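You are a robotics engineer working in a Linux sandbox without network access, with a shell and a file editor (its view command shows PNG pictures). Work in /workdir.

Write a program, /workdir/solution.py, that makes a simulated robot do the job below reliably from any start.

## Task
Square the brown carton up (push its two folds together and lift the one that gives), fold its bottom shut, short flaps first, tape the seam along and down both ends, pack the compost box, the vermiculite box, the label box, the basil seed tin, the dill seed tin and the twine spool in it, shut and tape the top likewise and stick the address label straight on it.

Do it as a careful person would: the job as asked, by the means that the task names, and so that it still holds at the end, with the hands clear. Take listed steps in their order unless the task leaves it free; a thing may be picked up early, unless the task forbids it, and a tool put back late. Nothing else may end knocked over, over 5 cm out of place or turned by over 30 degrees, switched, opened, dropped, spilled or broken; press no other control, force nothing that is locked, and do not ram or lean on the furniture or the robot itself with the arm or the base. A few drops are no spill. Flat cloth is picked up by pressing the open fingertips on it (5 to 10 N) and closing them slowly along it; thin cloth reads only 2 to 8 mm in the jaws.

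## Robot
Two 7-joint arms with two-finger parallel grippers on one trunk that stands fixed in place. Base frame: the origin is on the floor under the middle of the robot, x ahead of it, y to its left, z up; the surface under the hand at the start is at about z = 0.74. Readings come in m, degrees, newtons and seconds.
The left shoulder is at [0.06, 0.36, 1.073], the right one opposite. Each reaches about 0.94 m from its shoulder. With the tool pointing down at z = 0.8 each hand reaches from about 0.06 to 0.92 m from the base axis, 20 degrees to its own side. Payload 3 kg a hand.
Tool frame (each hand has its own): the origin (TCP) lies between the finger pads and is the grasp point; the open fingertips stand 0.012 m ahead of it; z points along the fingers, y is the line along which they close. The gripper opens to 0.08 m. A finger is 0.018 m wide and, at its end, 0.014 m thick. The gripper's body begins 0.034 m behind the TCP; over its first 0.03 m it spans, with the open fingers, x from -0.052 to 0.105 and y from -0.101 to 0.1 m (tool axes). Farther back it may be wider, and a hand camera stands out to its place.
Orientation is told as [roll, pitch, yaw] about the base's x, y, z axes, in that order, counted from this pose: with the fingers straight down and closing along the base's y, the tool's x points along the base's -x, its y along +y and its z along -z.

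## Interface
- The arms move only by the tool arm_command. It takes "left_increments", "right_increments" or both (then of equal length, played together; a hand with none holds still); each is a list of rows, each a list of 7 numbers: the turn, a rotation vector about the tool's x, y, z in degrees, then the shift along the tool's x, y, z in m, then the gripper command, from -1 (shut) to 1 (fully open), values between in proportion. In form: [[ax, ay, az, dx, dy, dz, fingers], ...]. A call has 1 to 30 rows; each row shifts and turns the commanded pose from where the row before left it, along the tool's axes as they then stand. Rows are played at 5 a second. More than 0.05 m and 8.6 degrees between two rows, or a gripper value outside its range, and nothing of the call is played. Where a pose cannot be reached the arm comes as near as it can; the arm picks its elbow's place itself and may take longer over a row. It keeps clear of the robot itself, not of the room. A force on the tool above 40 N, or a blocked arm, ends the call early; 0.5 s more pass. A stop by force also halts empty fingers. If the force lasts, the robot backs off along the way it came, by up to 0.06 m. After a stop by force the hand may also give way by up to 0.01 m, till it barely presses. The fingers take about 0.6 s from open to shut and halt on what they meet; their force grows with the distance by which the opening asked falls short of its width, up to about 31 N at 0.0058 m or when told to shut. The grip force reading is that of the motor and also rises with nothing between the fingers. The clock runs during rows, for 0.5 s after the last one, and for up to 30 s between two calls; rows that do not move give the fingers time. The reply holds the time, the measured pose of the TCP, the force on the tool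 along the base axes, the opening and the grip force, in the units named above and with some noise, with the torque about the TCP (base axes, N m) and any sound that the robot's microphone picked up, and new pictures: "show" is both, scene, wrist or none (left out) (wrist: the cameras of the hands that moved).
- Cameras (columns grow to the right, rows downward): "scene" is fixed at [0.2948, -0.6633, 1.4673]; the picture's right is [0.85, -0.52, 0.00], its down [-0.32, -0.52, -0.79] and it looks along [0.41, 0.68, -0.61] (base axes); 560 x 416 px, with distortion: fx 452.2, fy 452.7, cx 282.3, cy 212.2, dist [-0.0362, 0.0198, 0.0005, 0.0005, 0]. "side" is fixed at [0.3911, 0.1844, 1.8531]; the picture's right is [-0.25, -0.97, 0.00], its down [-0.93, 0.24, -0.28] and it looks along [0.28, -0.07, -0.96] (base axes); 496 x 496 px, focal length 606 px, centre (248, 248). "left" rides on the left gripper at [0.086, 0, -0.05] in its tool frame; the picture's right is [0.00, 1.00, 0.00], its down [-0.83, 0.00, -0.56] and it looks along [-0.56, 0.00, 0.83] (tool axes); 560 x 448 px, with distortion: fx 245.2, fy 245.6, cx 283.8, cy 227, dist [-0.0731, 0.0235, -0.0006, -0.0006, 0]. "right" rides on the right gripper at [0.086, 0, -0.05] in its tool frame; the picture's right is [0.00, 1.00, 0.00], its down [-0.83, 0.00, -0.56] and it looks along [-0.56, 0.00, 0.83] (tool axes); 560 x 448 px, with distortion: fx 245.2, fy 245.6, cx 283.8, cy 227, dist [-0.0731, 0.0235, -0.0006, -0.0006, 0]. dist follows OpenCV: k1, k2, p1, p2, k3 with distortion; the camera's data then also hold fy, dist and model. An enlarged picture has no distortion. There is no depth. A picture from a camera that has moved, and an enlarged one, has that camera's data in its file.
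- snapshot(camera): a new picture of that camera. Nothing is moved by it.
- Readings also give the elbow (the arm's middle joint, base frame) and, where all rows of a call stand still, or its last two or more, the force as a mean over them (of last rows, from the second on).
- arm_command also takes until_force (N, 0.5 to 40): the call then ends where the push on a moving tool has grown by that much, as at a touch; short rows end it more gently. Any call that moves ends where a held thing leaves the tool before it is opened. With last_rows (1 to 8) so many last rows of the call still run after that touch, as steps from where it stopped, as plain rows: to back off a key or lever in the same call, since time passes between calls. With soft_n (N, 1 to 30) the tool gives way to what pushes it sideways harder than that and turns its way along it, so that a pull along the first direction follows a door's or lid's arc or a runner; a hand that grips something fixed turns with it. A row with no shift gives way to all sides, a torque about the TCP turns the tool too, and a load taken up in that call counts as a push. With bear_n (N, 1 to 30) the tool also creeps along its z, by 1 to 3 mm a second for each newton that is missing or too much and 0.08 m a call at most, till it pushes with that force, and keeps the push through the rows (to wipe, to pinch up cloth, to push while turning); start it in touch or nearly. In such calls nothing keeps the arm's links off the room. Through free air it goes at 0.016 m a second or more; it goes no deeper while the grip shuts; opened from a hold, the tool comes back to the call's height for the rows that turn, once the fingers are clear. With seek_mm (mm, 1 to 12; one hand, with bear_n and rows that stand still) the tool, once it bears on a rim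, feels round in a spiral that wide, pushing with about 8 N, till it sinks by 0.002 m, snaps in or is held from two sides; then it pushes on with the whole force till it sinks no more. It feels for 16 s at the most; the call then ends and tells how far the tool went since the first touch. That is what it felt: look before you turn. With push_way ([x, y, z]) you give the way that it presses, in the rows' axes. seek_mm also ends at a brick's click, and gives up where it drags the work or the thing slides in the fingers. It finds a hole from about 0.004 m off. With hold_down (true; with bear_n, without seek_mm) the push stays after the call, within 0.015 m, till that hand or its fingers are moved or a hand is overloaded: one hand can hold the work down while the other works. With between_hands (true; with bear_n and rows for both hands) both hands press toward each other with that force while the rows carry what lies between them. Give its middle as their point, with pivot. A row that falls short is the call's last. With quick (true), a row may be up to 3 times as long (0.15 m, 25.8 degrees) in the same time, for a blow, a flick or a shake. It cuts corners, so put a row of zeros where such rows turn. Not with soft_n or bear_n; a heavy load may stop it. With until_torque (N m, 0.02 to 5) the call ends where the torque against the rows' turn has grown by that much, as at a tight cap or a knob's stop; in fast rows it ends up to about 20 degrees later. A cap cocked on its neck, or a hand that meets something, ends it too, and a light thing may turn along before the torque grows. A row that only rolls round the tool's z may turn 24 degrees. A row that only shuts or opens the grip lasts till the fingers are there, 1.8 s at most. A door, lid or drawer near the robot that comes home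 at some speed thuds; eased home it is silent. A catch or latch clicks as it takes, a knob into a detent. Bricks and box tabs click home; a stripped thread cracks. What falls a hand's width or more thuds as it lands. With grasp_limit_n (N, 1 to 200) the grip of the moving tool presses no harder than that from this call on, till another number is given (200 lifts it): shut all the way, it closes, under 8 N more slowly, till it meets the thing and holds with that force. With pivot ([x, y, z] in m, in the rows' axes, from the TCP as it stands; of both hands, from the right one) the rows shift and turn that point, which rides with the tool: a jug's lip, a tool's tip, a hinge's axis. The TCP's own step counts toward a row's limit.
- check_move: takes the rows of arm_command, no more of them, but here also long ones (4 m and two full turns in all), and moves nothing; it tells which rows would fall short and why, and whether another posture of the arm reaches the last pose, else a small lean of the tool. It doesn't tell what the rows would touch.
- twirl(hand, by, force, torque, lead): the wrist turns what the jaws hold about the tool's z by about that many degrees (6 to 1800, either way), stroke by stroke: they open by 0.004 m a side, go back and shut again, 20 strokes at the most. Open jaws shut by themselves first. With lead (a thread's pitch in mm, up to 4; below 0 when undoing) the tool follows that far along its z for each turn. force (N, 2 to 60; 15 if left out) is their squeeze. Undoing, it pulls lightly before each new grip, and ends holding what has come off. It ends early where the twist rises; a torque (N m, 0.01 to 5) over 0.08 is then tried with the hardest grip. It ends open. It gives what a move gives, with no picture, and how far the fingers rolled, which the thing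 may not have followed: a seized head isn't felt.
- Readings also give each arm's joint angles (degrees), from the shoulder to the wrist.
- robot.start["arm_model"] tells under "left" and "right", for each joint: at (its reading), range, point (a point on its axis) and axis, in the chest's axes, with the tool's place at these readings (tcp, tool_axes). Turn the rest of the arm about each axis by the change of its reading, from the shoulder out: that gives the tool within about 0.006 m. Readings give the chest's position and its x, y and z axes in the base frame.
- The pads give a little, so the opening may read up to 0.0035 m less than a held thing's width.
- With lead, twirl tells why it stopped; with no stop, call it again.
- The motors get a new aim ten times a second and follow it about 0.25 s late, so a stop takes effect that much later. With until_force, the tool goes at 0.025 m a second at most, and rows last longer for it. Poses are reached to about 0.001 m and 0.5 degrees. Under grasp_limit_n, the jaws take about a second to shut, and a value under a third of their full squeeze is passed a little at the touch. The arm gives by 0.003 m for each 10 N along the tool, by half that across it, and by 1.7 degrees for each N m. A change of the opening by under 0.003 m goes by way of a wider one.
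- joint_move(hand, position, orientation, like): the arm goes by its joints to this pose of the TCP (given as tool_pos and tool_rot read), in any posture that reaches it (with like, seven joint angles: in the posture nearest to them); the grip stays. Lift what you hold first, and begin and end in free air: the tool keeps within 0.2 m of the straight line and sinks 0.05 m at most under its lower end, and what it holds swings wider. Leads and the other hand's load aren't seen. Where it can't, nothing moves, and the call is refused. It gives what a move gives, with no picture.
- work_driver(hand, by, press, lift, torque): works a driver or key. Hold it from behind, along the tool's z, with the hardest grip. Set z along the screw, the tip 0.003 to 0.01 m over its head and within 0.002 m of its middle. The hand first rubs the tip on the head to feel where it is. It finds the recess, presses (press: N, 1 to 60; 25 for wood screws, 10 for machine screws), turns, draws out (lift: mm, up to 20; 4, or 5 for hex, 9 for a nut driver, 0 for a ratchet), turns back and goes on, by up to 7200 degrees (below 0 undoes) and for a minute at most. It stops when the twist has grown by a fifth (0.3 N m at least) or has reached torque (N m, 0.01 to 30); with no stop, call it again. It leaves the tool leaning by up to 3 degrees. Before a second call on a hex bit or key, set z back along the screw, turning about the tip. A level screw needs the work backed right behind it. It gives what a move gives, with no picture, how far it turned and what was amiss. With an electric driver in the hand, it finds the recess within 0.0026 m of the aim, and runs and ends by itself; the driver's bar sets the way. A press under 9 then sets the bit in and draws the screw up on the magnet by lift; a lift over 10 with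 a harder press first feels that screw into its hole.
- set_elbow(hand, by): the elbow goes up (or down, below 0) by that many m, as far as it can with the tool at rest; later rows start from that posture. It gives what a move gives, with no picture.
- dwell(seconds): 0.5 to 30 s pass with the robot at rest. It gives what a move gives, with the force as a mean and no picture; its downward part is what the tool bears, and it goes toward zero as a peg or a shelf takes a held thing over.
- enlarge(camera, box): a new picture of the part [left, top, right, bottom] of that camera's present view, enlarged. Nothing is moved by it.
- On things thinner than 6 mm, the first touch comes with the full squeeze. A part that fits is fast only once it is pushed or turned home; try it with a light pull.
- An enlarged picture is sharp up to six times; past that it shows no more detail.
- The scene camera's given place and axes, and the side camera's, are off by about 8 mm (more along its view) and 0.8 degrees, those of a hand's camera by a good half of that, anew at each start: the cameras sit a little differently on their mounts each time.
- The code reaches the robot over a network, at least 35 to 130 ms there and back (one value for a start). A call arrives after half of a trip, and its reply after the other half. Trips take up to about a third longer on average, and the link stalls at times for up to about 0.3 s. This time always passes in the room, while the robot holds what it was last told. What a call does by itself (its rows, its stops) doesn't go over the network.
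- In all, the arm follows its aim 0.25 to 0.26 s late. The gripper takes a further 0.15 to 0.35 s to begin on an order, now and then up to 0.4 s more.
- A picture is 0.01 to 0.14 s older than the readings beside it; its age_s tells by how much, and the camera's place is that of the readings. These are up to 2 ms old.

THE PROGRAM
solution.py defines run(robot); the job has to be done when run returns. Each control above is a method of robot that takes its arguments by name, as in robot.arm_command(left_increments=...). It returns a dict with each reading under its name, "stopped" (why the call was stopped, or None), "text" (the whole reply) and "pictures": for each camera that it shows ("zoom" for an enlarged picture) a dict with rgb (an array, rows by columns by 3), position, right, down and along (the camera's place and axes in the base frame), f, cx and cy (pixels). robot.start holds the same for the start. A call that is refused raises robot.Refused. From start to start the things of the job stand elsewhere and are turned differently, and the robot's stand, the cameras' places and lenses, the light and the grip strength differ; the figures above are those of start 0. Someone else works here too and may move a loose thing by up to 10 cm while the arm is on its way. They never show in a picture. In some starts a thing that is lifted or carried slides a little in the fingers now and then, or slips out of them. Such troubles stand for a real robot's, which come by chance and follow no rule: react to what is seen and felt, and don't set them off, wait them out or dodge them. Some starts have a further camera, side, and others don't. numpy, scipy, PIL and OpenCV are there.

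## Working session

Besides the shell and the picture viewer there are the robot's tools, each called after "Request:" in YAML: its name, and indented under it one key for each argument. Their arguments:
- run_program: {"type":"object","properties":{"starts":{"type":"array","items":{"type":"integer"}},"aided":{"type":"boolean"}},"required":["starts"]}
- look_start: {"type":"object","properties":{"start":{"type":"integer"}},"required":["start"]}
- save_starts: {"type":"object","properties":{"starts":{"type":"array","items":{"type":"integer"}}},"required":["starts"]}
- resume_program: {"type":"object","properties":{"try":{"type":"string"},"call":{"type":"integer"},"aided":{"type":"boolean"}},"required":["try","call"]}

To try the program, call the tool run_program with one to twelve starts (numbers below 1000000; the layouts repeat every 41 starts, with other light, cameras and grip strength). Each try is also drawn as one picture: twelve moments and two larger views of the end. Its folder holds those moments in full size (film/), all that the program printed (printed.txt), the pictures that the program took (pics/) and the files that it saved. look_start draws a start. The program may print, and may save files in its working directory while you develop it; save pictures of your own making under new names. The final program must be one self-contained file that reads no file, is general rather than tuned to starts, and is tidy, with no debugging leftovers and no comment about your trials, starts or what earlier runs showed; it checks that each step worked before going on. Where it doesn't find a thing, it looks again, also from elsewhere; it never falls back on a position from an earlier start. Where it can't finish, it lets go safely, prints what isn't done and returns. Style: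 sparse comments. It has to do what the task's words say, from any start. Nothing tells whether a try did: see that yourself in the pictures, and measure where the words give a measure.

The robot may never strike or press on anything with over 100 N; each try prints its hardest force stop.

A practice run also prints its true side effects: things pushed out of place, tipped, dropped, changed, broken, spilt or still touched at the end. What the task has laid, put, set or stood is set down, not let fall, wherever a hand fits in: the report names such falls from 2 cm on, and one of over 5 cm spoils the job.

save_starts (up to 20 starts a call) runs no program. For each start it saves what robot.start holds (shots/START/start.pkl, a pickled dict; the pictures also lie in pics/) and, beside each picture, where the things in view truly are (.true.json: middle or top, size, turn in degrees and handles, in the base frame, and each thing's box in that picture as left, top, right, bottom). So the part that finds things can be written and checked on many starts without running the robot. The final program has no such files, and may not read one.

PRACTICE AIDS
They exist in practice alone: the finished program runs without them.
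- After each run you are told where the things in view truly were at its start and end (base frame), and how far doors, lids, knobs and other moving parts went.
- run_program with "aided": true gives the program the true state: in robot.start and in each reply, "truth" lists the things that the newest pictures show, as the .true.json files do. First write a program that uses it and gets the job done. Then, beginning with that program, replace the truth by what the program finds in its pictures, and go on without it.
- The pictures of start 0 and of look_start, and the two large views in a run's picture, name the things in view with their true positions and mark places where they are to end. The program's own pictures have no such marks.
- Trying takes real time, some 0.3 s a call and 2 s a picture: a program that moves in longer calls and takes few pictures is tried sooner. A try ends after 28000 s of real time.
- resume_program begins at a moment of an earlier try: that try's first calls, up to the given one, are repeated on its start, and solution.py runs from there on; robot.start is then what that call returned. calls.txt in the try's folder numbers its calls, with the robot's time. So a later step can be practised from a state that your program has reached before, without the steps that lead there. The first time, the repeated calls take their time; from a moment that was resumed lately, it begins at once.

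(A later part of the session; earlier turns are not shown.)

```bash
cd /workdir; cat src/c_see.py src/d_things.py
```

```text
# ---------------------------------------------------------------- seeing

CELL = 0.004
BARE = 0.075


def block(x0, x1, y0, y1, z0, z1):
    return np.array([(x, y, z) for x in (x0, x1) for y in (y0, y1) for z in (z0, z1)])


def slab(length, width, height):
    return block(-length / 2, length / 2, -width / 2, width / 2, 0, height)


def drum(x, y, r, z0, z1):
    return np.array([(x + r * cos(a), y + r * sin(a), z) for a in range(0, 360, 15) for z in (z0, z1)])


def hull(points):
    return cv2.convexHull(np.ascontiguousarray(points[:, :2], np.float32), returnPoints=False)[:, 0]


def depths(polygon, points):
    inward = unit(np.roll(polygon, -1, 0) - polygon)[:, ::-1] * (-1, 1)
    return points[:, :2] @ inward.T - (polygon * inward).sum(1)


def depth_in(polygon, points):
    """How far the points lie inside a convex counter-clockwise polygon (below zero: outside)."""
    return depths(polygon, points).min(1)


def placed(points, pose):
    c, s = cos(pose[2]), sin(pose[2])
    return points @ vec((c, s, 0), (-s, c, 0), (0, 0, 1)) + (pose[0], pose[1], TABLE)


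def ground(points, pose):
    points = placed(points, pose)[:, :2]
    return points[hull(points)]


class Thing:
    """Convex parts on the table; the pose is x, y, yaw and any shape values."""

    def __init__(self, name, colour, parts, period, face=None, veils=(), sided=False):
        self.name, self.colour, self.parts, self.period, self.sided = name, colour, parts, period, sided
        self.face = face or parts[:1]
        self.veils = list(veils)
        self.pose = None

    def shape(self, pose):
        return self.parts

    def contrast(self, view):
        return view.busy

    def telling(self, views):
        """How well the pictures bear out which end is which."""
        return agreement(self, views)[1]

    def centre(self, height=0.0):
        return vec(self.pose[0], self.pose[1], TABLE + height)

    def axis(self):
        return heading(self.pose[2])

    def bodies(self):
        return self.shape(self.pose) + self.veils

    def footprint(self, pose=None):
        return ground(np.vstack(self.bodies()), self.pose if pose is None else pose)


class View:
    """A hand camera's picture, with colours measured against the bare table.

    The mount holds the camera's own turn and shift errors and the shift of its arm's readings.
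    """

    def __init__(self, picture, mount, gap, bare):
        self.eye = vec(*picture['position'])
        self.axes = np.array([picture[k] for k in ('right', 'down', 'along')], float)
        self.focal = vec(picture['f'], picture.get('fy', picture['f']))
        self.middle = vec(picture['cx'], picture['cy'])
        self.lens = picture.get('dist', [0] * 5)
        self.mount = mount
        log = np.log(cv2.GaussianBlur(picture['rgb'].astype(np.float32), (0, 0), 0.7) + 6)
        tone = np.dstack([log[..., 0] - log[..., 1], log[..., 2] - log[..., 1], log[..., 1]])
        self.clear = np.zeros(tone.shape[:2], np.uint8)
        self.clear[3:-3, 3:-3] = 1
        for side in (1, -1):
            finger = np.vstack([block(-0.013, 0.013, gap / 2 - 0.003, gap / 2 + 0.02, -0.005, 0.015),
                                block(-0.02, 0.02, gap / 2 - 0.003, gap / 2 + 0.045, -0.04, -0.02)])
            outline = self.distort((finger * (1, side, 1) - CAMERA) @ CAMERA_AXES)
            cv2.fillConvexPoly(self.clear, outline[hull(outline)].astype(np.int32), 0)
        values, seen = self.sample(tone, grid(0.22, 0.95, -0.55, 0.55, TABLE, 0.008).reshape(-1, 3))
        values = values[seen]
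        if len(values) > 50:
            greenest = np.median(values[values[:, 0] <= np.percentile(values[:, 0], 20)], 0)
            if bare is None or dist(greenest[:2], bare[:2]) < 0.16:
                bare = greenest
                for _ in range(4):
                    alike = np.hypot(*(values - bare)[:, :2].T) < 0.06
                    bare = np.median(values[alike], 0) if alike.any() else bare
        self.bare = bare
        self.tone = (tone - bare).astype(np.float32)
        self.busy = cv2.morphologyEx(np.hypot(self.tone[..., 0], self.tone[..., 1]), cv2.MORPH_CLOSE, np.ones((3, 3)))
        self.empty = (self.busy < 0.06) & (np.abs(self.tone[..., 2] + 0.2) < 0.5)

    def local(self, points, mount=None):
        m = self.mount if mount is None else mount
        p = (points + m[6:] - self.eye) @ self.axes.T
        return p @ vec((1, m[2], -m[1]), (-m[2], 1, m[0]), (m[1], -m[0], 1)) + m[3:6]

    def distort(self, p):
        x, y = np.clip(p[..., :2] / np.maximum(p[..., 2:], 0.01), -2.5, 2.5).T
        k1, k2, p1, p2, k3 = self.lens
        r2 = x * x + y * y
        gain = 1 + r2 * (k1 + r2 * (k2 + r2 * k3))
        bent = [x * gain + 2 * p1 * x * y + p2 * (r2 + 2 * x * x), y * gain + p1 * (r2 + 2 * y * y) + 2 * p2 * x * y]
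        return np.array(bent).T * self.focal + self.middle

    def pixels(self, points, mount=None):
        return self.distort(self.local(points, mount))

    def sample(self, image, points):
        """The image's values where the points show, and which of them are in view."""
        h, w = self.clear.shape
        at = np.clip(self.pixels(points).round(), 0, (w - 1, h - 1)).astype(int)
        return image[at[..., 1], at[..., 0]], self.clear[at[..., 1], at[..., 0]] > 0

    def likeness(self, colour):
        low, high = vec(*colour).T
        return ((self.tone > low) & (self.tone < high)).all(-1)

    def outline(self, thing, pose):
        """Points on the thing's silhouette, as weights on its corners, with outward pixel normals."""
        parts = thing.shape(pose)
        solids = [placed(p, pose) for p in parts + thing.veils]
        local = [self.local(s) for s in solids]
        flat = [p[:, :2] / np.maximum(p[:, 2:], 0.01) for p in local]
        rings = [hull(f) for f in flat]
        corners = np.vstack(solids[:len(parts)])
        weights, tangents, first = [], [], 0
        for k, part in enumerate(parts):
            for i, j in zip(rings[k], np.roll(rings[k], -1)):
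                if min(local[k][i, 2], local[k][j, 2]) < 0.03:
                    continue
                n = int(min(30, 1 + dist(flat[k][i], flat[k][j]) * self.focal[0] / 6))
                share = (np.arange(n) + 0.5) / n
                w = np.zeros((n, len(corners)))
                w[:, first + i], w[:, first + j] = 1 - share, share
                p = self.local(w @ corners)
                free = np.ones(n, bool)
                for other, ring in enumerate(rings):
                    if other != k:
                        free &= depth_in(flat[other][ring], p[:, :2] / p[:, 2:]) < 0.001
                weights.append(w[free])
                tangents += [unit(solids[k][j] - solids[k][i])] * int(free.sum())
            first += len(part)
        if not tangents:
            return np.zeros((0, len(corners))), np.zeros((0, 2)), np.zeros((0, 2))
        weights = np.vstack(weights)
        at = self.pixels(weights @ corners)
        along = unit(self.pixels(weights @ corners + 0.001 * np.array(tangents)) - at)
        seen = self.sample(self.clear, weights @ corners)[1]
        return weights[seen], at[seen], (along[:, ::-1] * (1, -1))[seen]

    def edges(self, image, at, normal, reach):
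        """Offset along each normal to the nearest drop of the image; nan if none, inf if all is bare."""
        t = np.arange(-reach - 4, reach + 3.1, 0.5)
        where = (at[:, None] + normal[:, None] * t[:, None]).T[::-1]
        value = map_coordinates(image, where, order=1, mode='nearest').T
        clear = map_coordinates(self.clear, where, order=0).T > 0
        window = np.lib.stride_tricks.sliding_window_view(value, 15, axis=1)
        drop = (window[..., 7:9] > BARE).all(-1) & (window[..., 9:] <= BARE).all(-1)
        drop &= np.lib.stride_tricks.sliding_window_view(clear, 15, axis=1).all(-1)
        best = np.where(drop, np.abs(t[8:-6] - 1), 1e3).argmin(1)
        rows = np.arange(len(at))
        w = window[rows, best]
        half = (w[:, 1:9].max(1) + w[:, 11:].mean(1)) / 2
        last = 13 - (w[:, 13::-1] >= half[:, None]).argmax(1)
        part = (w[rows, last] - half) / (w[rows, last] - w[rows, last + 1] + 1e-9)
        offset = t[best + last] + 0.5 * np.clip(part, 0, 1)
        empty = value[:, np.abs(t + 2).argmin()] <= BARE
        return np.where(drop.any(1), offset, np.where(empty, np.inf, np.nan))


def grid(x0, x1, y0, y1, z, step=CELL):
    x, y = np.meshgrid(np.arange(x0, x1, step), np.arange(y0, y1, step))
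    return np.dstack([x, y, np.full(x.shape, z)])


def fit(things, views, reaches, mounts=()):
    """Fits the things' poses, and the given camera mounts, to their silhouettes."""
    cuts = np.cumsum([len(t.pose) for t in things] + [9] * len(mounts))[:-1]
    spread = np.concatenate([vec(0.03, 0.03, *[20] * (len(t.pose) - 2)) for t in things]
                            + [np.repeat((0.006, 0.004, 0.001), 3)] * len(mounts))
    prior = np.concatenate([t.pose for t in things] + [np.zeros(9)] * len(mounts))
    x = np.concatenate([t.pose for t in things] + list(mounts))
    index = np.split(np.arange(len(x)), cuts)
    for reach in reaches:
        rows, misses = [np.zeros((0, len(x)))], [[]]
        for view in views:
            own = [index[len(things) + i] for i, m in enumerate(mounts) if m is view.mount]
            for k, thing in enumerate(things):
                weights, at, normal = view.outline(thing, thing.pose)
                offset = view.edges(thing.contrast(view), at, normal, reach) if len(at) else np.zeros(0)
                ok = np.isfinite(offset)
                slope = np.zeros((ok.sum(), len(x)))
                for i in np.concatenate([index[k]] + own) if ok.any() else ():
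                    y = x.copy()
                    y[i] += spread[i] / 100
                    corners = placed(np.vstack(thing.shape(y[index[k]])), y[index[k]])
                    moved = view.pixels(weights[ok] @ corners, y[own[0]] if own else None)
                    slope[:, i] = ((moved - at[ok]) * normal[ok]).sum(1) * 100
                rows.append(slope)
                misses.append(offset[ok])
        slope, miss = np.vstack(rows), np.concatenate(misses)
        step = np.zeros(len(x))
        for width in (reach, reach / 2, reach / 4, reach / 5):
            weighted = slope.T / (1 + ((miss - slope @ step) / width) ** 2)
            step = np.linalg.solve(weighted @ slope + np.eye(len(x)), weighted @ miss + (prior - x) / spread)
        x = x + step * spread
        for thing, i in zip(things, index):
            thing.pose = x[i]
        for mount, i in zip(mounts, index[len(things):]):
            mount[:] = x[i]


def agreement(thing, views, tolerance=1.5):
    """Share of the telling silhouette points that lie on an edge, and the share of all points."""
    good = telling = total = 0
    for view in views:
        _, at, normal = view.outline(thing, thing.pose)
        if len(at):
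            offset = view.edges(thing.contrast(view), at, normal, 8)
            slack = max(tolerance, 0.0025 * view.focal[0] / dist(view.eye, thing.centre()))
            good += (np.abs(offset) < slack).sum()
            telling += (~np.isnan(offset)).sum()
            total += len(at)
    return good / max(telling, 8), good / max(total, 8)


def candidates(thing, views, table, near, taken):
    """Poses at which the thing's coloured face fits the pictures, best first."""
    x0, x1, y0, y1 = (0.1, 1.1, -0.8, 0.8) if near is None else np.repeat(near[:2], 2) + 0.36 * vec(-1, 1, -1, 1)
    cells = grid(x0, x1, y0, y1, TABLE + thing.face[0][:, 2].max())
    votes, count = np.zeros((2, *cells.shape[:2]), np.float32)
    for view in views:
        alike, seen = view.sample(view.likeness(thing.colour) - 0.3 * view.empty, cells)
        weight = seen / np.maximum(np.linalg.norm(cells - view.eye, axis=-1), 0.2) ** 2
        votes += alike * weight
        count += weight
    heat = votes / (count + 0.2)
    heat[depth_in(table, cells.reshape(-1, 3)).reshape(heat.shape) < -0.03] = -0.1
    pixel = lambda points, x, y: ((points[:, :2] - (x, y)) / CELL).round().astype(np.int32)
    for other in taken:
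        cv2.fillConvexPoly(heat, pixel(other.footprint(), x0, y0), -0.1)
    size = int(np.abs(np.vstack(thing.face)[:, :2]).max() * 1.42 / CELL) + 5
    scores = []
    yaws = np.arange(0, max(thing.period, 1), 10)
    for yaw in yaws:
        inside = np.zeros((2 * size + 1,) * 2, np.uint8)
        for face in thing.face:
            cv2.fillConvexPoly(inside, pixel(ground(face, (0, 0, yaw)), -size * CELL, -size * CELL), 1)
        rim = cv2.dilate(inside, np.ones((9, 9))) - cv2.dilate(inside, np.ones((3, 3)))
        kernel = inside / inside.sum() - 0.8 * rim / rim.sum()
        scores.append(cv2.filter2D(heat, -1, kernel, borderType=cv2.BORDER_CONSTANT))
    best, which = np.max(scores, 0), np.argmax(scores, 0)
    if near is not None:
        best[np.linalg.norm(cells[..., :2] - near[:2], axis=-1) > 0.2] = 0
    for _ in range(3):
        i, j = np.unravel_index(best.argmax(), best.shape)
        if best[i, j] < 0.12:
            return
        yield vec(*cells[i, j, :2], yaws[which[i, j]])
        cv2.circle(best, (int(j), int(i)), 8, 0, -1)


def follow(thing, views):
    """Refits a thing that is expected to be about where it was."""
    before = thing.pose
    fit([thing], views, (14, 10, 6, 4, 3))
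    sure, share = agreement(thing, views)
    if sure > 0.7 and share > 0.25:
        return True
    thing.pose = before
    return False


def find(thing, views, table, near=None, taken=(), tolerance=1.5):
    before = thing.pose
    for pose in candidates(thing, views, table, near, taken):
        tried = []
        for flip in (0, 180) if thing.sided else (0,):
            thing.pose = pose + (0, 0, flip)
            if before is not None and not thing.sided and thing.period:
                thing.pose = vec(*pose[:2], before[2] + wrap(pose[2] - before[2], thing.period), *before[3:])
            fit([thing], views, (14, 10, 6, 4))
            tried.append((thing.telling(views) if thing.sided else 0, thing.pose))
        thing.pose = max(tried, key=lambda t: t[0])[1]
        sure, share = agreement(thing, views, tolerance)
        if sure > 0.7 and share > 0.3:
            return True
    thing.pose = before
    return False


def bare_cells(views):
    """Points of the table that the pictures show bare."""
    cells = grid(0.1, 1.15, -0.85, 0.85, TABLE, 0.008)
    votes = 0
    for view in views:
        bare, seen = view.sample(view.empty, cells)
        votes = votes + (bare & seen)
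    bare = cv2.morphologyEx((votes > 0).astype(np.uint8), cv2.MORPH_OPEN, np.ones((3, 3)))
    _, labels, stats, _ = cv2.connectedComponentsWithStats(bare)
    if len(stats) < 2:
        raise Failed('the table is not in sight')
    return cells[labels == 1 + stats[1:, cv2.CC_STAT_AREA].argmax()]


# ---------------------------------------------------------------- the things of the job

# Colours: ranges of log(red/green), log(blue/green) and log(green) over the table's.
BROWN = ((0.17, 0.55), (-0.32, 0.03), (-1.2, 0.4))
YELLOW = ((0.1, 0.42), (-1.2, -0.28), (-0.6, 0.8))
WHITE = ((0.0, 0.24), (0.07, 0.33), (0.2, 1.2))
GREEN = ((-0.9, -0.1), (-0.5, 0.05), (-0.9, 0.5))
BLUE = ((-0.7, 0.03), (0.3, 1.3), (-0.9, 0.4))
RED = ((0.6, 1.8), (-0.08, 0.4), (-1.5, 0.2))
CREAM = ((0.06, 0.22), (-0.01, 0.14), (-0.3, 0.6))


class Good(Thing):
    """The slot is its place in the carton; the hold is how far off its middle, how slanted and how deep it is gripped."""

    def __init__(self, name, colour, size, slot, hold, round_=False):
        parts = [drum(0, 0, size[0] / 2, 0, size[2]) if round_ else slab(*size)]
        super().__init__(name, colour, parts, 0 if round_ else 180)
        self.size, self.slot, self.hold = size, slot, hold

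    def contrast(self, view):
        return cv2.morphologyEx(view.busy, cv2.MORPH_CLOSE, np.ones((5, 5)))


class Flat(Thing):
    """The flat carton; its x runs from the fold that stays down to the fold that gives."""

    def __init__(self):
        profile = ((-1, 0), (-1, 0.007), (-0.17, 0.0128), (1, 0.0128), (1, 0.0053), (0.17, 0))
        parts = [np.array([(x * length, k * width, z) for x, z in profile for k in (1, -1)])
                 for length, width in ((0.181, 0.0505), (0.1775, 0.1263))]
        super().__init__('flat carton', BROWN, parts, 180, face=[slab(0.356, 0.252, 0.012)], sided=True)

    def telling(self, views):
        """Darkness where the slits between the upper layer's flaps should be."""
        points = np.array([[(x, k * y, 0.011) for x in np.arange(-0.038, -0.022, 0.001)]
                           for y in np.arange(0.062, 0.12, 0.008) for k in (1, -1)])
        found = [view.sample(view.tone[..., 2], placed(points, self.pose)) for view in views]
        dark = np.concatenate([(np.median(light, 1) - light.min(1))[seen.all(1)] for light, seen in found])
        return dark.sum() / (len(dark) + 3)


class Label(Thing):
    """The label on its feeder; its x runs from the overhanging end to the far one."""

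    def __init__(self):
        super().__init__('address label', WHITE, [block(-0.057, 0.057, -0.038, 0.038, 0.075, 0.075)], 180, sided=True)

    def bodies(self):
        return [block(-0.057, 0.088, -0.06, 0.06, 0, 0.076)]

    def telling(self, views):
        """The feeder goes on beyond the label's far end, so no table shows there."""
        points = placed(grid(0.064, 0.08, -0.045, 0.045, 0.07), self.pose)
        found = [view.sample(view.empty, points) for view in views]
        empty = np.concatenate([bare[seen] for bare, seen in found])
        return -empty.sum() / (len(empty) + 3)

    def contrast(self, view):
        light = cv2.morphologyEx(view.tone[..., 2], cv2.MORPH_CLOSE, np.ones((5, 5)))
        return 0.4 * np.maximum(light, -0.3)


HALF_LENGTH, HALF_WIDTH, HALF_HEIGHT = 0.1085, 0.0785, 0.0545
CARD, FLAP = 0.0035, 0.075
LONG_HINGE, SHORT_HINGE = 0.051, 0.047
ON_FLAPS = LONG_HINGE + FLAP


class Carton(Thing):
    """The opened carton; after the yaw its pose holds its skew and the angles of the upper flaps (90: shut)."""

    def __init__(self):
        super().__init__('carton', BROWN, None, 180, face=[slab(0.217, 0.157, 0.005)])
        self.middle, self.bottom = HALF_WIDTH, ON_FLAPS

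    def expect(self, place, yaw, middle, short=0, long=0):
        """The height of its middle tells how it stands: on its side, on its top flaps or on its bottom."""
        self.middle = middle
        self.pose = vec(place[0], place[1], yaw, 0, short, short, long, long)

    def shape(self, pose):
        skew = math.tan(math.radians(pose[3]))
        if self.middle == HALF_WIDTH:
            parts = [block(-0.105, 0.105, -self.bottom, ON_FLAPS, 0, 0.157),
                     block(-0.1085, 0.1085, 0.004 - self.bottom, 0.122, CARD, 0.1535)]
            return [p @ vec((1, 0, 0), (0, 1, 0), (sin(pose[3]), 0, cos(pose[3]))) for p in parts]
        rim = self.middle + LONG_HINGE - 0.0015
        parts = [block(-0.105, 0.105, -0.0785, 0.0785, 0, rim), block(-0.1085, 0.1085, -0.075, 0.075, 0.004, rim - 0.003)]
        for out, angle, reach, span, z in zip((-X, X, -Y, Y), pose[4:], (0.1065, 0.1065, 0.0765, 0.0765),
                                              (0.072, 0.072, 0.1025, 0.1025), rim - vec(0.004, 0.004, 0, 0)):
            axes = vec(cos(angle) * Z - sin(angle) * out, np.cross(Z, out), sin(angle) * Z + cos(angle) * out)
            parts.append(reach * out + z * Z + block(0, FLAP + 0.001, -span, span, 0, CARD) @ axes)
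        return [p @ vec((1, 0, 0), (skew, 1, 0), (0, 0, 1)) for p in parts]


GUN_MIDDLE = vec(0.139, -0.0515, 0)  # from the roller, whose x runs toward the handle's end


def make_things():
    handle, roll, roller, hub, plate, guide = (part - GUN_MIDDLE for part in (
        block(0.1615, 0.292, -0.0452, -0.0228, 0.0155, 0.0425), drum(0.1036, -0.06, 0.055, 0.005, 0.053),
        drum(0, 0, 0.0117, 0.004, 0.054), drum(0.1036, -0.06, 0.036, 0.05, 0.053), block(0.012, 0.168, -0.06, 0, 0, 0.01),
        np.vstack([drum(0.012, -0.02, 0.01, 0.004, 0.054), drum(0.07, -0.08, 0.01, 0.004, 0.054)])))
    gun = Thing('tape gun', RED, [handle, roll, roller], 360, face=[handle, hub], veils=[plate, guide])
    easel = [np.array([(x, y, z) for x in (-0.211, 0.211) for y, z in profile]) for profile in
             (((-0.0965, 0), (0.052, 0.265), (0.054, 0.264)), ((-0.0965, 0), (0.098, 0), (0.01, 0.19)))]
    leaflet = Thing('leaflet', CREAM, easel, 180, face=[slab(0.42, 0.19, 0.005)], sided=True)
    goods = [Good('compost box', BROWN, (0.078, 0.052, 0.04), (-0.05, -0.018), (0.022, 27, 0.009)),
             Good('vermiculite box', YELLOW, (0.07, 0.045, 0.036), (0.05, -0.022), (0.02, 33, 0.009)),
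             Good('label box', WHITE, (0.098, 0.028, 0.02), (-0.05, 0.031), (0.041, 28, 0.008)),
             Good('basil seed tin', GREEN, (0.045, 0.045, 0.025), (-0.04, -0.018), (0, 0, 0.013), True),
             Good('dill seed tin', BLUE, (0.045, 0.045, 0.025), (0.016, -0.022), (0, 0, 0.013), True),
             Good('twine spool', BROWN, (0.042, 0.042, 0.04), (0.05, 0.025), (0, 0, 0.007), True)]
    return Flat(), gun, Label(), leaflet, goods
```

```bash
cd /workdir; cat src/e_plan.py; sed -n 1,420p src/f_job.py
```

```text
# ---------------------------------------------------------------- finding room

# Where both arms work well on the standing carton, and the table space that they need there and for squaring.
STANDS = [vec(x, y, -55) for x, y in ((0.46, -0.035), (0.452, -0.03), (0.445, -0.025))]
STAND_ZONE = vec((-0.21, -0.19, 0), (0.285, -0.19, 0), (0.285, 0.1, 0), (0.23, 0.16, 0), (-0.21, 0.16, 0))
SQUARE_ZONE = vec(*[(x, k * y, 0) for x, y in ((-0.335, 0.04), (-0.25, 0.128), (0.22, 0.128), (0.3, 0.04)) for k in (1, -1)])
PEEL_ZONE = block(-0.225, -0.125, -0.032, 0.032, 0, 0)

Grasp = namedtuple('Grasp', 'spot bearing pitch width opening')
GUN_GRIP, GUN_PITCH = 0.18, 25
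GUN_AXES = vec((-cos(GUN_PITCH), 0, -sin(GUN_PITCH)), (0, -1, 0), (-sin(GUN_PITCH), 0, cos(GUN_PITCH)))
GUN_GRASP = Grasp(vec(GUN_GRIP - TIP * sin(GUN_PITCH), -0.034, 0.032 - TIP * cos(GUN_PITCH)) - GUN_MIDDLE,
                  180, GUN_PITCH, 0.023, 0.06)


def facing(d):
    """Gives each hand the one of the two opposite directions that lies on its side."""
    d = d if d[1] + 0.3 * d[0] > 0 else -d
    return {'left': d, 'right': -d}


def apart(a, b):
    """The gap between two convex polygons, below zero if they overlap."""
    return -min(depths(a, b).max(0).min(), depths(b, a).max(0).min())


def hand_points(gap):
    fingers = [(x, k * (gap / 2 + y * thick), z) for x in (-0.009, 0, 0.009) for k in (1, -1) for y in (0, 1)
               for z, thick in ((TIP, 0.014), (0, 0.018), (-0.011, 0.022), (-0.022, 0.026))]
    body = [(k * x, y, z) for y in np.linspace(-0.102, 0.102, 15) for k in (1, -1)
            for x, z in ((0.02, -0.034), (0.03, -0.06), (0.03, -0.105))]
    camera = [(x, y, z) for y in (-0.016, 0, 0.016) for x, z in
              ((-0.052, -0.042), (-0.052, -0.078), (0.05, -0.05), (0.075, -0.04), (0.097, -0.048), (0.109, -0.067))]
    wrist = [(r * cos(a), r * sin(a), z) for a in range(0, 360, 30) for r, z in ((0.06, -0.13), (0.08, -0.19), (0.11, -0.23))]
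    return np.array(fingers + body + camera + wrist)


def walls(things):
    return [ConvexHull(placed(body, t.pose)).equations for t in things for body in t.bodies()]


def room(pose, obstacles):
    points = pose[0] + hand_points(pose[2]) @ pose[1].T
    gaps = [(points @ planes[:, :3].T + planes[:, 3]).max(1).min() for planes in obstacles]
    return min(gaps + [4 * (points[:, 2].min() - TABLE)])


def hand_pose(place, grasp):
    d = heading(place[2] + grasp.bearing)
    R = frame(-Z * cos(grasp.pitch) + d * sin(grasp.pitch), d)
    return placed(grasp.spot, place) - TIP * R[:, 2], R, grasp.opening


def good_grasps(good, packing):
    """For packing, a box is taken aslant near one end, so that it reaches down to the carton's floor."""
    length, width, height = good.size
    ways = [(b, width) for b in (range(0, 360, 30) if good.period == 0 else (0, 180))]
    if not packing and good.period and length < 0.072:
        ways += [(90, length), (270, length)]
    holds = [good.hold] if packing else [(0, pitch, min(0.02, height - 0.009)) for pitch in (0, 14, 28)]
    return [Grasp((height - depth) * Z - back * heading(b), b, pitch, w, min(OPEN, w + slack))
            for b, w in ways for back, pitch, depth in holds for slack in (0.022, 0.013)]


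def good_touches(good):
    return [Grasp(good.size[2] * Z, b, pitch, 0.002, 0.002) for b in range(0, 360, 30) for pitch in (0, 14, 28)]


def best_grasp(place, grasps, obstacles, hands=HANDS, least=6):
    best = (-np.inf, None)
    for grasp in grasps:
        pose = hand_pose(place, grasp)
        free = min(room(pose, obstacles), room(shifted(pose, 0.06 * Z), obstacles))
        for hand in hands if free > 0.004 else ():
            (q, margin), (_, above) = (natural(hand, pose[0] + up * Z, pose[1]) for up in (0, 0.07))
            if min(margin, above) > least and twisted(q[None])[0] < 45 / least:
                score = (min(margin, above, 24) / 12 + min(free, 0.016) / 0.008 + 20 * (grasp.opening - grasp.width)
                         - grasp.pitch / 50 - abs(q[6] + 60) / 300 - abs(q[4]) / 100
                         - 2 * dist(pose[0][:2], SHOULDER[hand][:2]))
                best = max(best, (score, (hand, grasp)), key=lambda b: b[0])
    return best[1]


def flat_touches(pose):
    left = 0 if facing(heading(pose[2]))['left'] @ heading(pose[2]) > 0 else 180
    return {h: Grasp(0.12 * heading(b) + 0.0115 * Z, b, 0, 0.06, 0.06) for h, b in zip(HANDS, (left, 180 - left))}


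def moved(thing, pose, shift=0.012, spin=8):
    return dist(thing.pose[:2], pose[:2]) > shift or thing.period > 0 and abs(wrap(thing.pose[2] - pose[2])) > spin


def drag_path(start, goal, lag):
    spin = wrap(goal[2] - start[2])
    return [vec(*(start[:2] + (goal[:2] - start[:2]) * t), start[2] + spin * t ** lag) for t in np.linspace(0, 1, 13)]


def plan_work(flat, loose, stuck, fixed, table):
    """Picks the places for squaring and for standing the carton that have the fewest things in the way."""
    loose, stuck, fixed = ([t.footprint() for t in things] for things in (loose, stuck, fixed))

    def stuck_in(zones):
        return sum(min(apart(zone, shape) for zone in zones) < 0.015 for shape in stuck)

    def cost(zones):
        gaps = [min(apart(zone, shape) for zone in zones) for shape in fixed + loose]
        return (sum(300 * max(0, 0.015 - gap) for gap in gaps[:len(fixed)])
                + sum(gap < 0.015 for gap in gaps[len(fixed):]))

    stand = next((s for s in STANDS if min(apart(ground(STAND_ZONE, s), f) for f in fixed) > 0.01), STANDS[-1])
    outline, plans = flat.parts[1], []
    for x, y, yaw, flip, lag in itertools.product((0.43, 0.47, 0.52), (-0.07, -0.02, 0.03), (-60, -75, -90), (0, 180), (0.6, 1, 2)):
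        goal = vec(x, y, yaw + flip)
        spin = abs(wrap(goal[2] - flat.pose[2]))
        left_end = heading(flat.pose[2] + flat_touches(goal)['left'].bearing)
        if spin < 105 and left_end[1] > -0.1 and depth_in(table, flat.footprint(goal)).min() > 0:
            path = drag_path(flat.pose, goal, lag)
            swept, needed = [ground(outline, p) for p in path[2::2]], [ground(SQUARE_ZONE, goal), ground(STAND_ZONE, stand)]
            cramp = sum(max(0, 0.4 - dist((goal + 0.2 * d - SHOULDER[h])[:2])) for h, d in facing(heading(yaw)).items())
            effort = spin / 200 + dist(goal[:2], stand[:2]) * 3 + abs(lag - 1) / 20 + 200 * cramp
            plans.append((cost(swept + needed) + 5 * stuck_in(swept) + effort, goal, lag, swept, needed))
    if not plans:
        raise Failed('there is no room to square the carton')
    return (stand, *min(plans, key=lambda p: p[0])[1:])


# ---------------------------------------------------------------- hand poses at the carton

def on_flap(hinge, out, angle, radius, lean, inside=False):
    """Fingertips on a flap's outer or inner face, so far from its hinge."""
    R = leaning(out, lean)
    along = cos(angle) * Z - sin(angle) * out
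    normal = (-1 if inside else 1) * (sin(angle) * Z + cos(angle) * out)
    if inside == (angle > -lean) and angle != -lean:
        edge = hinge + FLAP * along + (FLAP - radius) * R[:, 2]
        return outer_tip_at(edge, R, 0.03) if inside else inner_tip_at(edge + CARD * normal, R, 0.03)
    clear = 0.009 * abs(R[:, 0] @ normal) + (0 if inside else CARD)
    return hinge + radius * along + clear * normal - TIP * R[:, 2], R, 0.03


def folding(hinge, out, angle, radius, lean, aside=0):
    """The hand starts upright but for a tilt aside, which keeps its wrist off the other's."""
    p, R, gap = on_flap(hinge, out, angle, np.interp(angle, (-40, 0, 80), (0.058, 0.056, radius)),
                        np.interp(angle, (0, 45), (0, lean)))
    tilted = turn(-out, np.interp(angle, (5, 35), (aside, 0))) @ R
    return p + TIP * (R - tilted)[:, 2], tilted, gap


def steps(start, end, by):
    return [*np.arange(start, end, by), end]


def gun_pose(roller, along, tilt):
    """The hand's pose with the roller at a point and the handle tilted from upright toward along."""
    handle, roll = sin(tilt) * along + cos(tilt) * Z, sin(tilt) * Z - cos(tilt) * along
    R = frame(np.cross(handle, roll) * cos(GUN_PITCH) - handle * sin(GUN_PITCH), -handle)
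    return roller + GUN_GRIP * handle + 0.034 * roll, R


def seating(slip):
    """The gun's turn and shift in the tool frame, from its nod and sway (degrees) and its slide (mm) in the jaws."""
    return Rotation.from_rotvec(np.radians(slip[:2]) @ GUN_AXES[1:]).as_matrix(), slip[2] / 1000 * GUN_AXES[0]


def hub_slip(view):
    """How the held gun lies in the jaws, by the outline of its red hub; nan if that does not show."""
    red = view.tone[..., 0] + view.tone[..., 1]
    mask = cv2.morphologyEx((red > 0.7 * np.percentile(red[:250, :330], 75)).astype(np.uint8), cv2.MORPH_OPEN, np.ones((7, 7)))
    outlines = cv2.findContours(mask, cv2.RETR_EXTERNAL, cv2.CHAIN_APPROX_NONE)[0]
    outline = max(outlines, key=cv2.contourArea, default=np.zeros((0, 1, 2), int))[::4]
    outline = outline[view.clear[outline[:, 0, 1], outline[:, 0, 0]] > 0]
    if len(outline) < 40:
        return np.full(3, np.nan)
    flat = cv2.undistortPoints((outline - view.middle) / view.focal, np.eye(3), vec(*view.lens))[:, 0]
    rays = np.c_[flat, np.ones(len(flat))] @ CAMERA_AXES.T

    def misses(slip):
        Q, shift = seating(slip)
        centre, normal = Q @ (vec(0.1036 - GUN_GRIP, 0.026, -0.021) @ GUN_AXES + shift) - CAMERA, Q @ GUN_AXES[2]
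        return 1000 * (np.linalg.norm(rays * (centre @ normal / (rays @ normal))[:, None] - centre, axis=1) - 0.036)

    found = least_squares(misses, np.zeros(3), loss='cauchy')
    return found.x if np.median(np.abs(found.fun)) < 1 else np.full(3, np.nan)


def pinching(tip, toward, dip):
    R = frame(toward * cos(dip) - Z * sin(dip), np.cross(toward, Z))
    return tip - TIP * R[:, 2], R


# ---------------------------------------------------------------- the job

SURVEYS = [[((0.36, 0.25, 1.17), (0.62, 0.25), (0, 1)), ((0.5, 0.4, 1.17), (0.68, 0.22), (1, 1)),
            ((0.66, 0.46, 1.17), (0.62, 0.16), (1, 0)), ((0.72, 0.24, 1.17), (0.5, 0.2), (0, -1)),
            ((0.5, 0.24, 1.15), (0.46, 0.2), (1, -1))],
           [((0.4, 0.2, 1.16), (0.45, 0.42), (-1, 1)), ((0.6, 0.38, 1.16), (0.85, 0.4), (0, 1)),
            ((0.62, 0.22, 1.17), (0.8, 0.1), (1, 1)), ((0.36, 0.3, 1.17), (0.38, 0.12), (1, 0))]]
RETRIES = 3
TAIL = 0.048


class Job:
    def __init__(self, robot):
        self.arms = Arms(robot)
        self.flat, self.gun, self.label, self.leaflet, self.goods = make_things()
        self.carton = Carton()
        self.bare = dict.fromkeys(HANDS)
        self.table = self.stand = self.front = self.held = None
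        self.zones, self.packed, self.views, self.homes = [], [], [], {}
        self.slip = self.first_slip = np.zeros(3)
        self.holding, self.peeled = None, False

    # ------------------------------------------------------------ looking

    def view(self, hand):
        picture = self.arms.robot.snapshot(camera=hand)['pictures'][hand]
        view = View(picture, self.arms.mount[hand], self.arms.gap(hand), self.bare[hand])
        self.bare[hand] = view.bare
        return view

    def look(self, goals, work=None):
        self.arms.travel(goals, self.height(), work, hold=1)
        return [self.view(h) for h in goals]

    def height(self):
        """The height at which the fingers clear all but the leaflet."""
        if self.carton.pose is None:
            return 0.92
        return max(1.0, placed(np.vstack(self.carton.bodies()), self.carton.pose)[:, 2].max() + 0.085)

    def rest(self, *hands, outward=10):
        self.arms.travel({h: home(h, outward) for h in hands}, self.height())
        for hand in hands:
            self.arms.unwind(hand, outward)

    def settle(self, hands):
        self.rest(*[h for h in hands if abs(self.arms.joints(h)[2]) > 60])

    def free_hands(self):
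        return ['right'] if self.holding else ['left'] if self.peeled else HANDS

    def make_way(self, hand):
        if OTHER[hand] in self.free_hands() and self.arms.place(OTHER[hand])[1] * SIDE[hand] > -0.35:
            self.rest(OTHER[hand])

    def scan(self, poses):
        views = []
        for eye, target, right in poses:
            views += self.look({h: (*looking(vec(*eye) * (1, m, 1), vec(target[0], m * target[1], TABLE),
                                             vec(m * right[0], right[1], 0)), OPEN)
                                for h, m in SIDE.items() if h in self.free_hands()})
        return views

    def box(self):
        return self.flat if self.carton.pose is None else self.carton

    def others(self, thing=None):
        things = [self.box(), self.gun, self.label, self.leaflet] + [g for g in self.goods if g not in self.packed]
        return [t for t in things if t is not thing and t.pose is not None]

    def survey(self):
        """Finds all things, and with them how the cameras sit on the hands."""
        things = [self.flat, self.gun, self.label, self.leaflet] + self.goods
        arms, flat, mounts, views = self.arms, self.flat, list(self.arms.mount.values()), []
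        arms.go({h: [(level(p, max(1.12, p[2])), R)] for h, (p, R) in arms.aim.items()})
        for poses in SURVEYS:
            views += self.scan(poses)
            bare = bare_cells(views)
            self.table = bare[hull(bare), :2]
            for thing in things:
                if thing.pose is None and find(thing, views, self.table, taken=self.others(), tolerance=5):
                    if thing is flat:
                        fit([flat], views, (10, 5), mounts)
            fit([t for t in self.others() if t is not self.leaflet], views, (6, 4, 3), mounts)
            missing = [t.name for t in things if t.pose is None]
            if not missing:
                break
        else:
            raise Failed('not found: ' + ', '.join(missing))
        before = flat.pose
        close = self.look({h: (flat.centre(0.14) + 0.13 * m * Y, leaning(m * Y, 0)) for h, m in SIDE.items()})
        fit([flat], close, (14, 10, 6))
        if agreement(flat, close, 8)[0] > 0.7 and not moved(flat, before):
            flat.pose = before
            fit([t for t in things if t is not self.leaflet], views + close, (10, 6, 4, 3), mounts)
        else:
            self.locate(flat, 'left')
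        for hand in HANDS:
            arms.resync(hand)

    def overhead(self, hand, place, height):
        out = level(place - SHOULDER[hand], 0)
        eye = level(SHOULDER[hand] + unit(out) * np.clip(dist(out) - 0.1, 0.3, 0.58), height)
        return (*looking(eye, level(place, TABLE), np.cross(Z, out)), OPEN)

    def locate(self, thing, hand, views=None):
        """Finds a thing again: in the given pictures, else from above its last place, else from all round."""
        def spot(views, near):
            return (follow(thing, views) and (near is not None or not thing.sided)
                    or find(thing, views, self.table, near, self.others(thing)))

        if views and spot(views, thing.pose):
            return
        self.make_way(hand)
        if spot(self.look({hand: self.overhead(hand, thing.centre(), 1.16)}), thing.pose):
            return
        if not any(spot(self.scan(poses), None) for poses in SURVEYS):
            raise Failed(f'the {thing.name} is not to be found')

    def measure(self):
        """Looks at the carton from both sides; returns its middle, its axis and its cross axis."""
        carton, middle = self.carton, self.frame()[0]
        views = self.look({h: (*looking(level(middle + 0.29 * SIDE[h] * Y, max(1.14, middle[2] + 0.33)),
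                                        middle + 0.05 * Z, SIDE[h] * X), OPEN) for h in self.free_hands()})
        expected = carton.pose
        if carton.middle == HALF_WIDTH:
            guesses = [np.r_[expected[:3], skew, expected[4:]] for skew in (20, 40, 55, 70, 85)]
        else:
            guesses = [np.r_[expected[:6], long, long] for long in (-73, -35, 0, 25, 50, 90)]
        for carton.pose in [expected] + guesses:
            if follow(carton, views) or find(carton, views, self.table, expected, self.others(carton), 2.5):
                break
        else:
            carton.pose = expected
            raise Failed('the carton is not as it should be')
        self.views = views
        self.rest(*[h for h in self.free_hands() if not self.arms.untwist(h)])
        astray = dist(carton.pose[:2], self.stand[:2]) + abs(carton.pose[2] - self.stand[2]) / 400
        if astray > 0.03 and carton.middle != HALF_WIDTH and self.free_hands() == HANDS:
            self.tumble(0, carton.middle, (0, 0.02))
            self.measure()
        return self.frame()

    # ------------------------------------------------------------ handling things

    def choose(self, thing, place=None, packing=False, hands=None, least=6):
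        """The best hand and grasp for a thing at a place, or None; for packing, with the open carton standing by."""
        grasps = [GUN_GRASP] if thing is self.gun else good_grasps(thing, packing)
        others = self.others(thing)
        if packing and self.box() is self.flat:
            others[0] = Carton()
            others[0].expect(self.stand, self.stand[2], HALF_HEIGHT, 0, -80)
        return best_grasp(thing.pose if place is None else place, grasps, walls(others), hands or self.free_hands(), least)

    def approach(self, thing, touches, above, path=()):
        """Brings the hands over a thing and looks; False if it is no longer where that was planned for."""
        planned = thing.pose
        self.settle(touches)
        goals = {h: shifted(hand_pose(planned, t), (above - t.spot[2]) * Z) for h, t in touches.items()}
        work = {h: [hand_pose(p, t) for p in (planned, *path)] for h, t in touches.items()}
        work = {h: way + [shifted(way[-1], (0.2 if thing is self.gun else 0.07) * Z)] for h, way in work.items()}
        self.locate(thing, next(iter(touches)), self.look(goals, work))
        if moved(thing, planned):
            return False
        if not all(self.arms.arrived(h, goal) for h, goal in goals.items()):
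            self.arms.travel(goals, self.height(), work)
        return True

    def take(self, thing, hand, grasp):
        arms = self.arms
        self.make_way(hand)
        above = 0.1 if thing is self.gun else 0.07
        if not self.approach(thing, {hand: grasp}, above):
            return False
        pose = hand_pose(thing.pose, grasp)
        arms.move(hand, shifted(pose, (above - 0.015 - grasp.spot[2]) * Z))
        if not arms.move(hand, pose, until_force=6):
            arms.grip(hand, SHUT)
            if -0.007 < arms.gap(hand) - grasp.width < 0.003:
                self.homes.setdefault(thing, thing.pose)
                self.held, self.slip = (thing, hand, grasp), np.zeros(3)
                if thing is self.gun:
                    self.first_slip = hub_slip(self.view(hand))
                arms.shift(hand, 0.02 * Z, 0.07 * Z, step=0.025, hold=1)
                self.check_hold()
                return True
            arms.grip(hand, grasp.opening)
        arms.shift(hand, 0.07 * Z, step=0.025)
        return False

    def gripping(self):
        _, hand, grasp = self.held
        return self.arms.opening[hand] == SHUT and self.arms.gap(hand) > grasp.width - 0.009

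    def check_hold(self):
        if not self.gripping():
            raise Failed(f'the {self.held[0].name} slipped out of the fingers')

    def check_seat(self):
        """Notes how the gun has turned and slid in the jaws since it was gripped."""
        self.check_hold()
        slip = hub_slip(self.view(self.held[1])) - np.nan_to_num(self.first_slip)
        if np.isfinite(slip).all():
            self.slip = slip

    def seated(self, pose):
        Q, shift = seating(self.slip)
        return pose[0] - pose[1] @ shift, pose[1] @ Q.T

    def set_down(self, place):
        arms, (thing, hand, grasp) = self.arms, self.held
        down = self.seated(hand_pose(place, grasp))
        if thing is self.gun and arms.axes(hand)[2, 2] > -0.7:
            middle, u, _ = self.frame()
            arms.steer(hand, [gun_pose(middle + 0.21 * u + 0.16 * Z, -u, -10), home(hand, 0, 0.68)])
        arms.travel({hand: shifted(down, 0.06 * Z)}, self.height(), {hand: [down]})
        if thing is self.gun:
            self.check_seat()
            down = self.seated(hand_pose(place, grasp))
        arms.move(hand, shifted(down, 0.025 * Z), step=0.02, hold=1)
        if arms.touch(hand, down, -0.006 * Z, 4) < -0.018:
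            raise Failed(f'something is in the way of the {thing.name}')
        self.check_hold()
        arms.grip(hand, grasp.opening, 3)
        thing.pose, self.held = place, None
        arms.shift(hand, 0.02 * Z, 0.07 * Z, hold=1)
        self.locate(thing, hand, [self.view(hand)])

    def free_place(self, thing, near, zones, spacing, suits, spins=(0,)):
        """The pose nearest to the given one that keeps off the zones and other things, and suits."""
        shapes = [t.footprint() for t in self.others(thing)]
        inset = min(0.045, depth_in(self.table, thing.footprint(self.homes.get(thing))).min() - 0.001)
        offsets = np.vstack([grid(-0.45, 0.45, -0.54, 0.54, spin, 0.015).reshape(-1, 3) for spin in spins])
        places = near + offsets[np.argsort(np.hypot(*offsets.T[:2]) + np.abs(offsets[:, 2]) / 600)]
        inside = (depth_in(self.table, places) > 0.01) & (np.max([depth_in(s, places) for s in zones + shapes], 0) < 0)
        for place in places[inside]:
            shape = thing.footprint(place)
            if (all(apart(shape, zone) > 0.02 for zone in zones) and all(apart(shape, s) > spacing for s in shapes)
                    and depth_in(self.table, shape).min() > inset and suits(place)):
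                return place
        raise Failed(f'there is no free place for the {thing.name}')

    def place_aside(self, thing, hand, grasp, near, spacing=0.03):
        obstacles = walls(self.others(thing))

        def suits(place):
            return (best_grasp(place, [grasp], obstacles, [hand], 6 if dist(place, self.homes[thing]) < 0.04 else 14)
                    and (self.choose(thing, place, hands=['right']) if thing is self.gun
                         else self.choose(thing, place, True, HANDS, 14)))

        return self.free_place(thing, near, self.zones, spacing, suits, range(-90, 91, 15) if thing.period else (0,))

    def put_aside(self, thing):
        choice = self.choose(thing)
        if choice is None:
            self.draw_out(thing)
        elif self.take(thing, *choice):
            self.set_down(self.place_aside(thing, *choice, thing.pose))

    def drag(self, thing, touches, path):
        """Slides a thing along a path under the fingertips."""
        arms, sink = self.arms, {}
        arms.go({h: [shifted(hand_pose(thing.pose, t), 0.009 * Z)] for h, t in touches.items()})
        for hand, touch in touches.items():
            pose = hand_pose(thing.pose, touch)
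            arms.touch(hand, pose, -0.01 * Z, 4)
            sink[hand] = (arms.place(hand) - pose[0]) * Z - 0.0025 * Z
        arms.go({h: [shifted(hand_pose(p, t), sink[h]) for p in path] for h, t in touches.items()}, step=0.02, sweep=5)
        arms.go({h: arms.by(h, 0.02 * Z, (0.11 if thing is self.flat else 0.06) * Z) for h in touches}, hold=1)
        thing.pose = path[-1]
        self.locate(thing, next(iter(touches)), [self.view(h) for h in touches])

    def draw_out(self, thing):
        """Slides a good that no hand can grip where it lies to where one can."""
        others = self.others(thing)
        choice = thing is not self.gun and best_grasp(thing.pose, good_touches(thing), walls(others))
        if not choice:
            raise Failed(f'no hand gets at the {thing.name}')
        hand, touch = choice

        def suits(place):
            path = np.linspace(thing.pose, place, 8)[1:]
            return (all(apart(thing.footprint(p), t.footprint()) > 0.003 for p in path for t in others)
                    and self.choose(thing, place, least=10)
                    and all(best_grasp(p, [touch], walls(others), [hand]) for p in path))

        self.make_way(hand)
        if self.approach(thing, {hand: touch._replace(opening=0.06)}, 0.09):
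            self.drag(thing, {hand: touch}, [thing.pose] * 2 + [self.free_place(thing, thing.pose, [], 0.015, suits)])

    def clear_zones(self, packing=False):
        """Puts aside what lies in the zones and, if asked, the goods that would be out of reach for packing."""
        for _ in range(16):
            blocking = [t for t in self.others() if (t is self.gun or t in self.goods)
                        and (min(apart(zone, t.footprint()) for zone in self.zones) < 0.01
                             or packing and t is not self.gun and not self.choose(t, packing=True))]
            if not blocking:
                return
            self.put_aside(next(filter(self.choose, blocking), blocking[0]))
        raise Failed('the work place could not be cleared')

    def put_back(self):
        self.zones = []
        for thing, place in self.homes.items():
            for _ in range(RETRIES):
                choice = thing not in self.packed and moved(thing, place, 0.032, 20) and self.choose(thing)
                if choice and self.take(thing, *choice):
                    self.set_down(self.place_aside(thing, *choice, place, 0.006))
            if thing not in self.packed and moved(thing, place, 0.045, 28):
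                raise Failed(f'the {thing.name} is not back in its place')
        self.rest(*HANDS)

    # ------------------------------------------------------------ squaring

    def bring_flat(self):
        """Clears a work place and slides the flat carton there."""
        flat, loose = self.flat, [self.gun] + self.goods
        for _ in range(RETRIES + 1):
            stuck = [t for t in loose if not self.choose(t)]
            self.stand, goal, lag, swept, needed = plan_work(flat, loose, stuck, [self.label, self.leaflet], self.table)
            self.zones = swept + needed
            for thing in loose * 2:
                if min(apart(zone, thing.footprint()) for zone in swept) < 0.01:
                    self.put_aside(thing)
            touches, free = flat_touches(goal), min(apart(zone, t.footprint()) for zone in swept for t in loose)
            if free > 0.009 and self.approach(flat, touches, 0.12, drag_path(flat.pose, goal, lag)):
                self.drag(flat, touches, drag_path(flat.pose, goal, lag))
                if not moved(flat, goal, 0.02, 8):
                    self.zones = needed
                    self.clear_zones(packing=True)
                    return
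        raise Failed('the flat carton did not slide to the work place')

    def wall_pusher(self, crease, u):
        """The pose of the hand that raises the end wall, by that wall's angle."""
        near = min((np.cross(Z, u), np.cross(u, Z)), key=lambda v: v[0])

        def pose(angle):
            squeeze = np.interp(angle, (2.3, 3, 5, 10, 20, 40, 75), (0.004, 0.008, 0.011, 0.011, 0.008, 0.003, 0))
            lean = np.interp(angle, (10, 55, 68, 95, 110), (20, 20, 7, 7, 0))
            z, across = -Z * cos(lean) - u * sin(lean), u * cos(lean) - Z * sin(lean)
            fold = crease + 0.1495 * (cos(angle) * u + sin(angle) * Z)
            if angle < 68:
                inset = np.interp(angle, (10, 30), (0, 0.003))
                p = fold + (CARD * sin(angle) - squeeze) * u - 0.02 * across - (TIP - inset) * z
            else:
                sink = np.interp(angle, (68, 79, 100, 120), (0, 0.005, 0.005, 0.0008))
                p = fold + (CARD - squeeze - 0.04 * cos(lean)) * u + (CARD - sink) * Z + 0.02 * across - TIP * z
            return p, frame(z, near), 0.04

        return pose

    def fold_hands(self, u):
        """The hand at the fold that stays down, and the one at the fold that gives."""
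```

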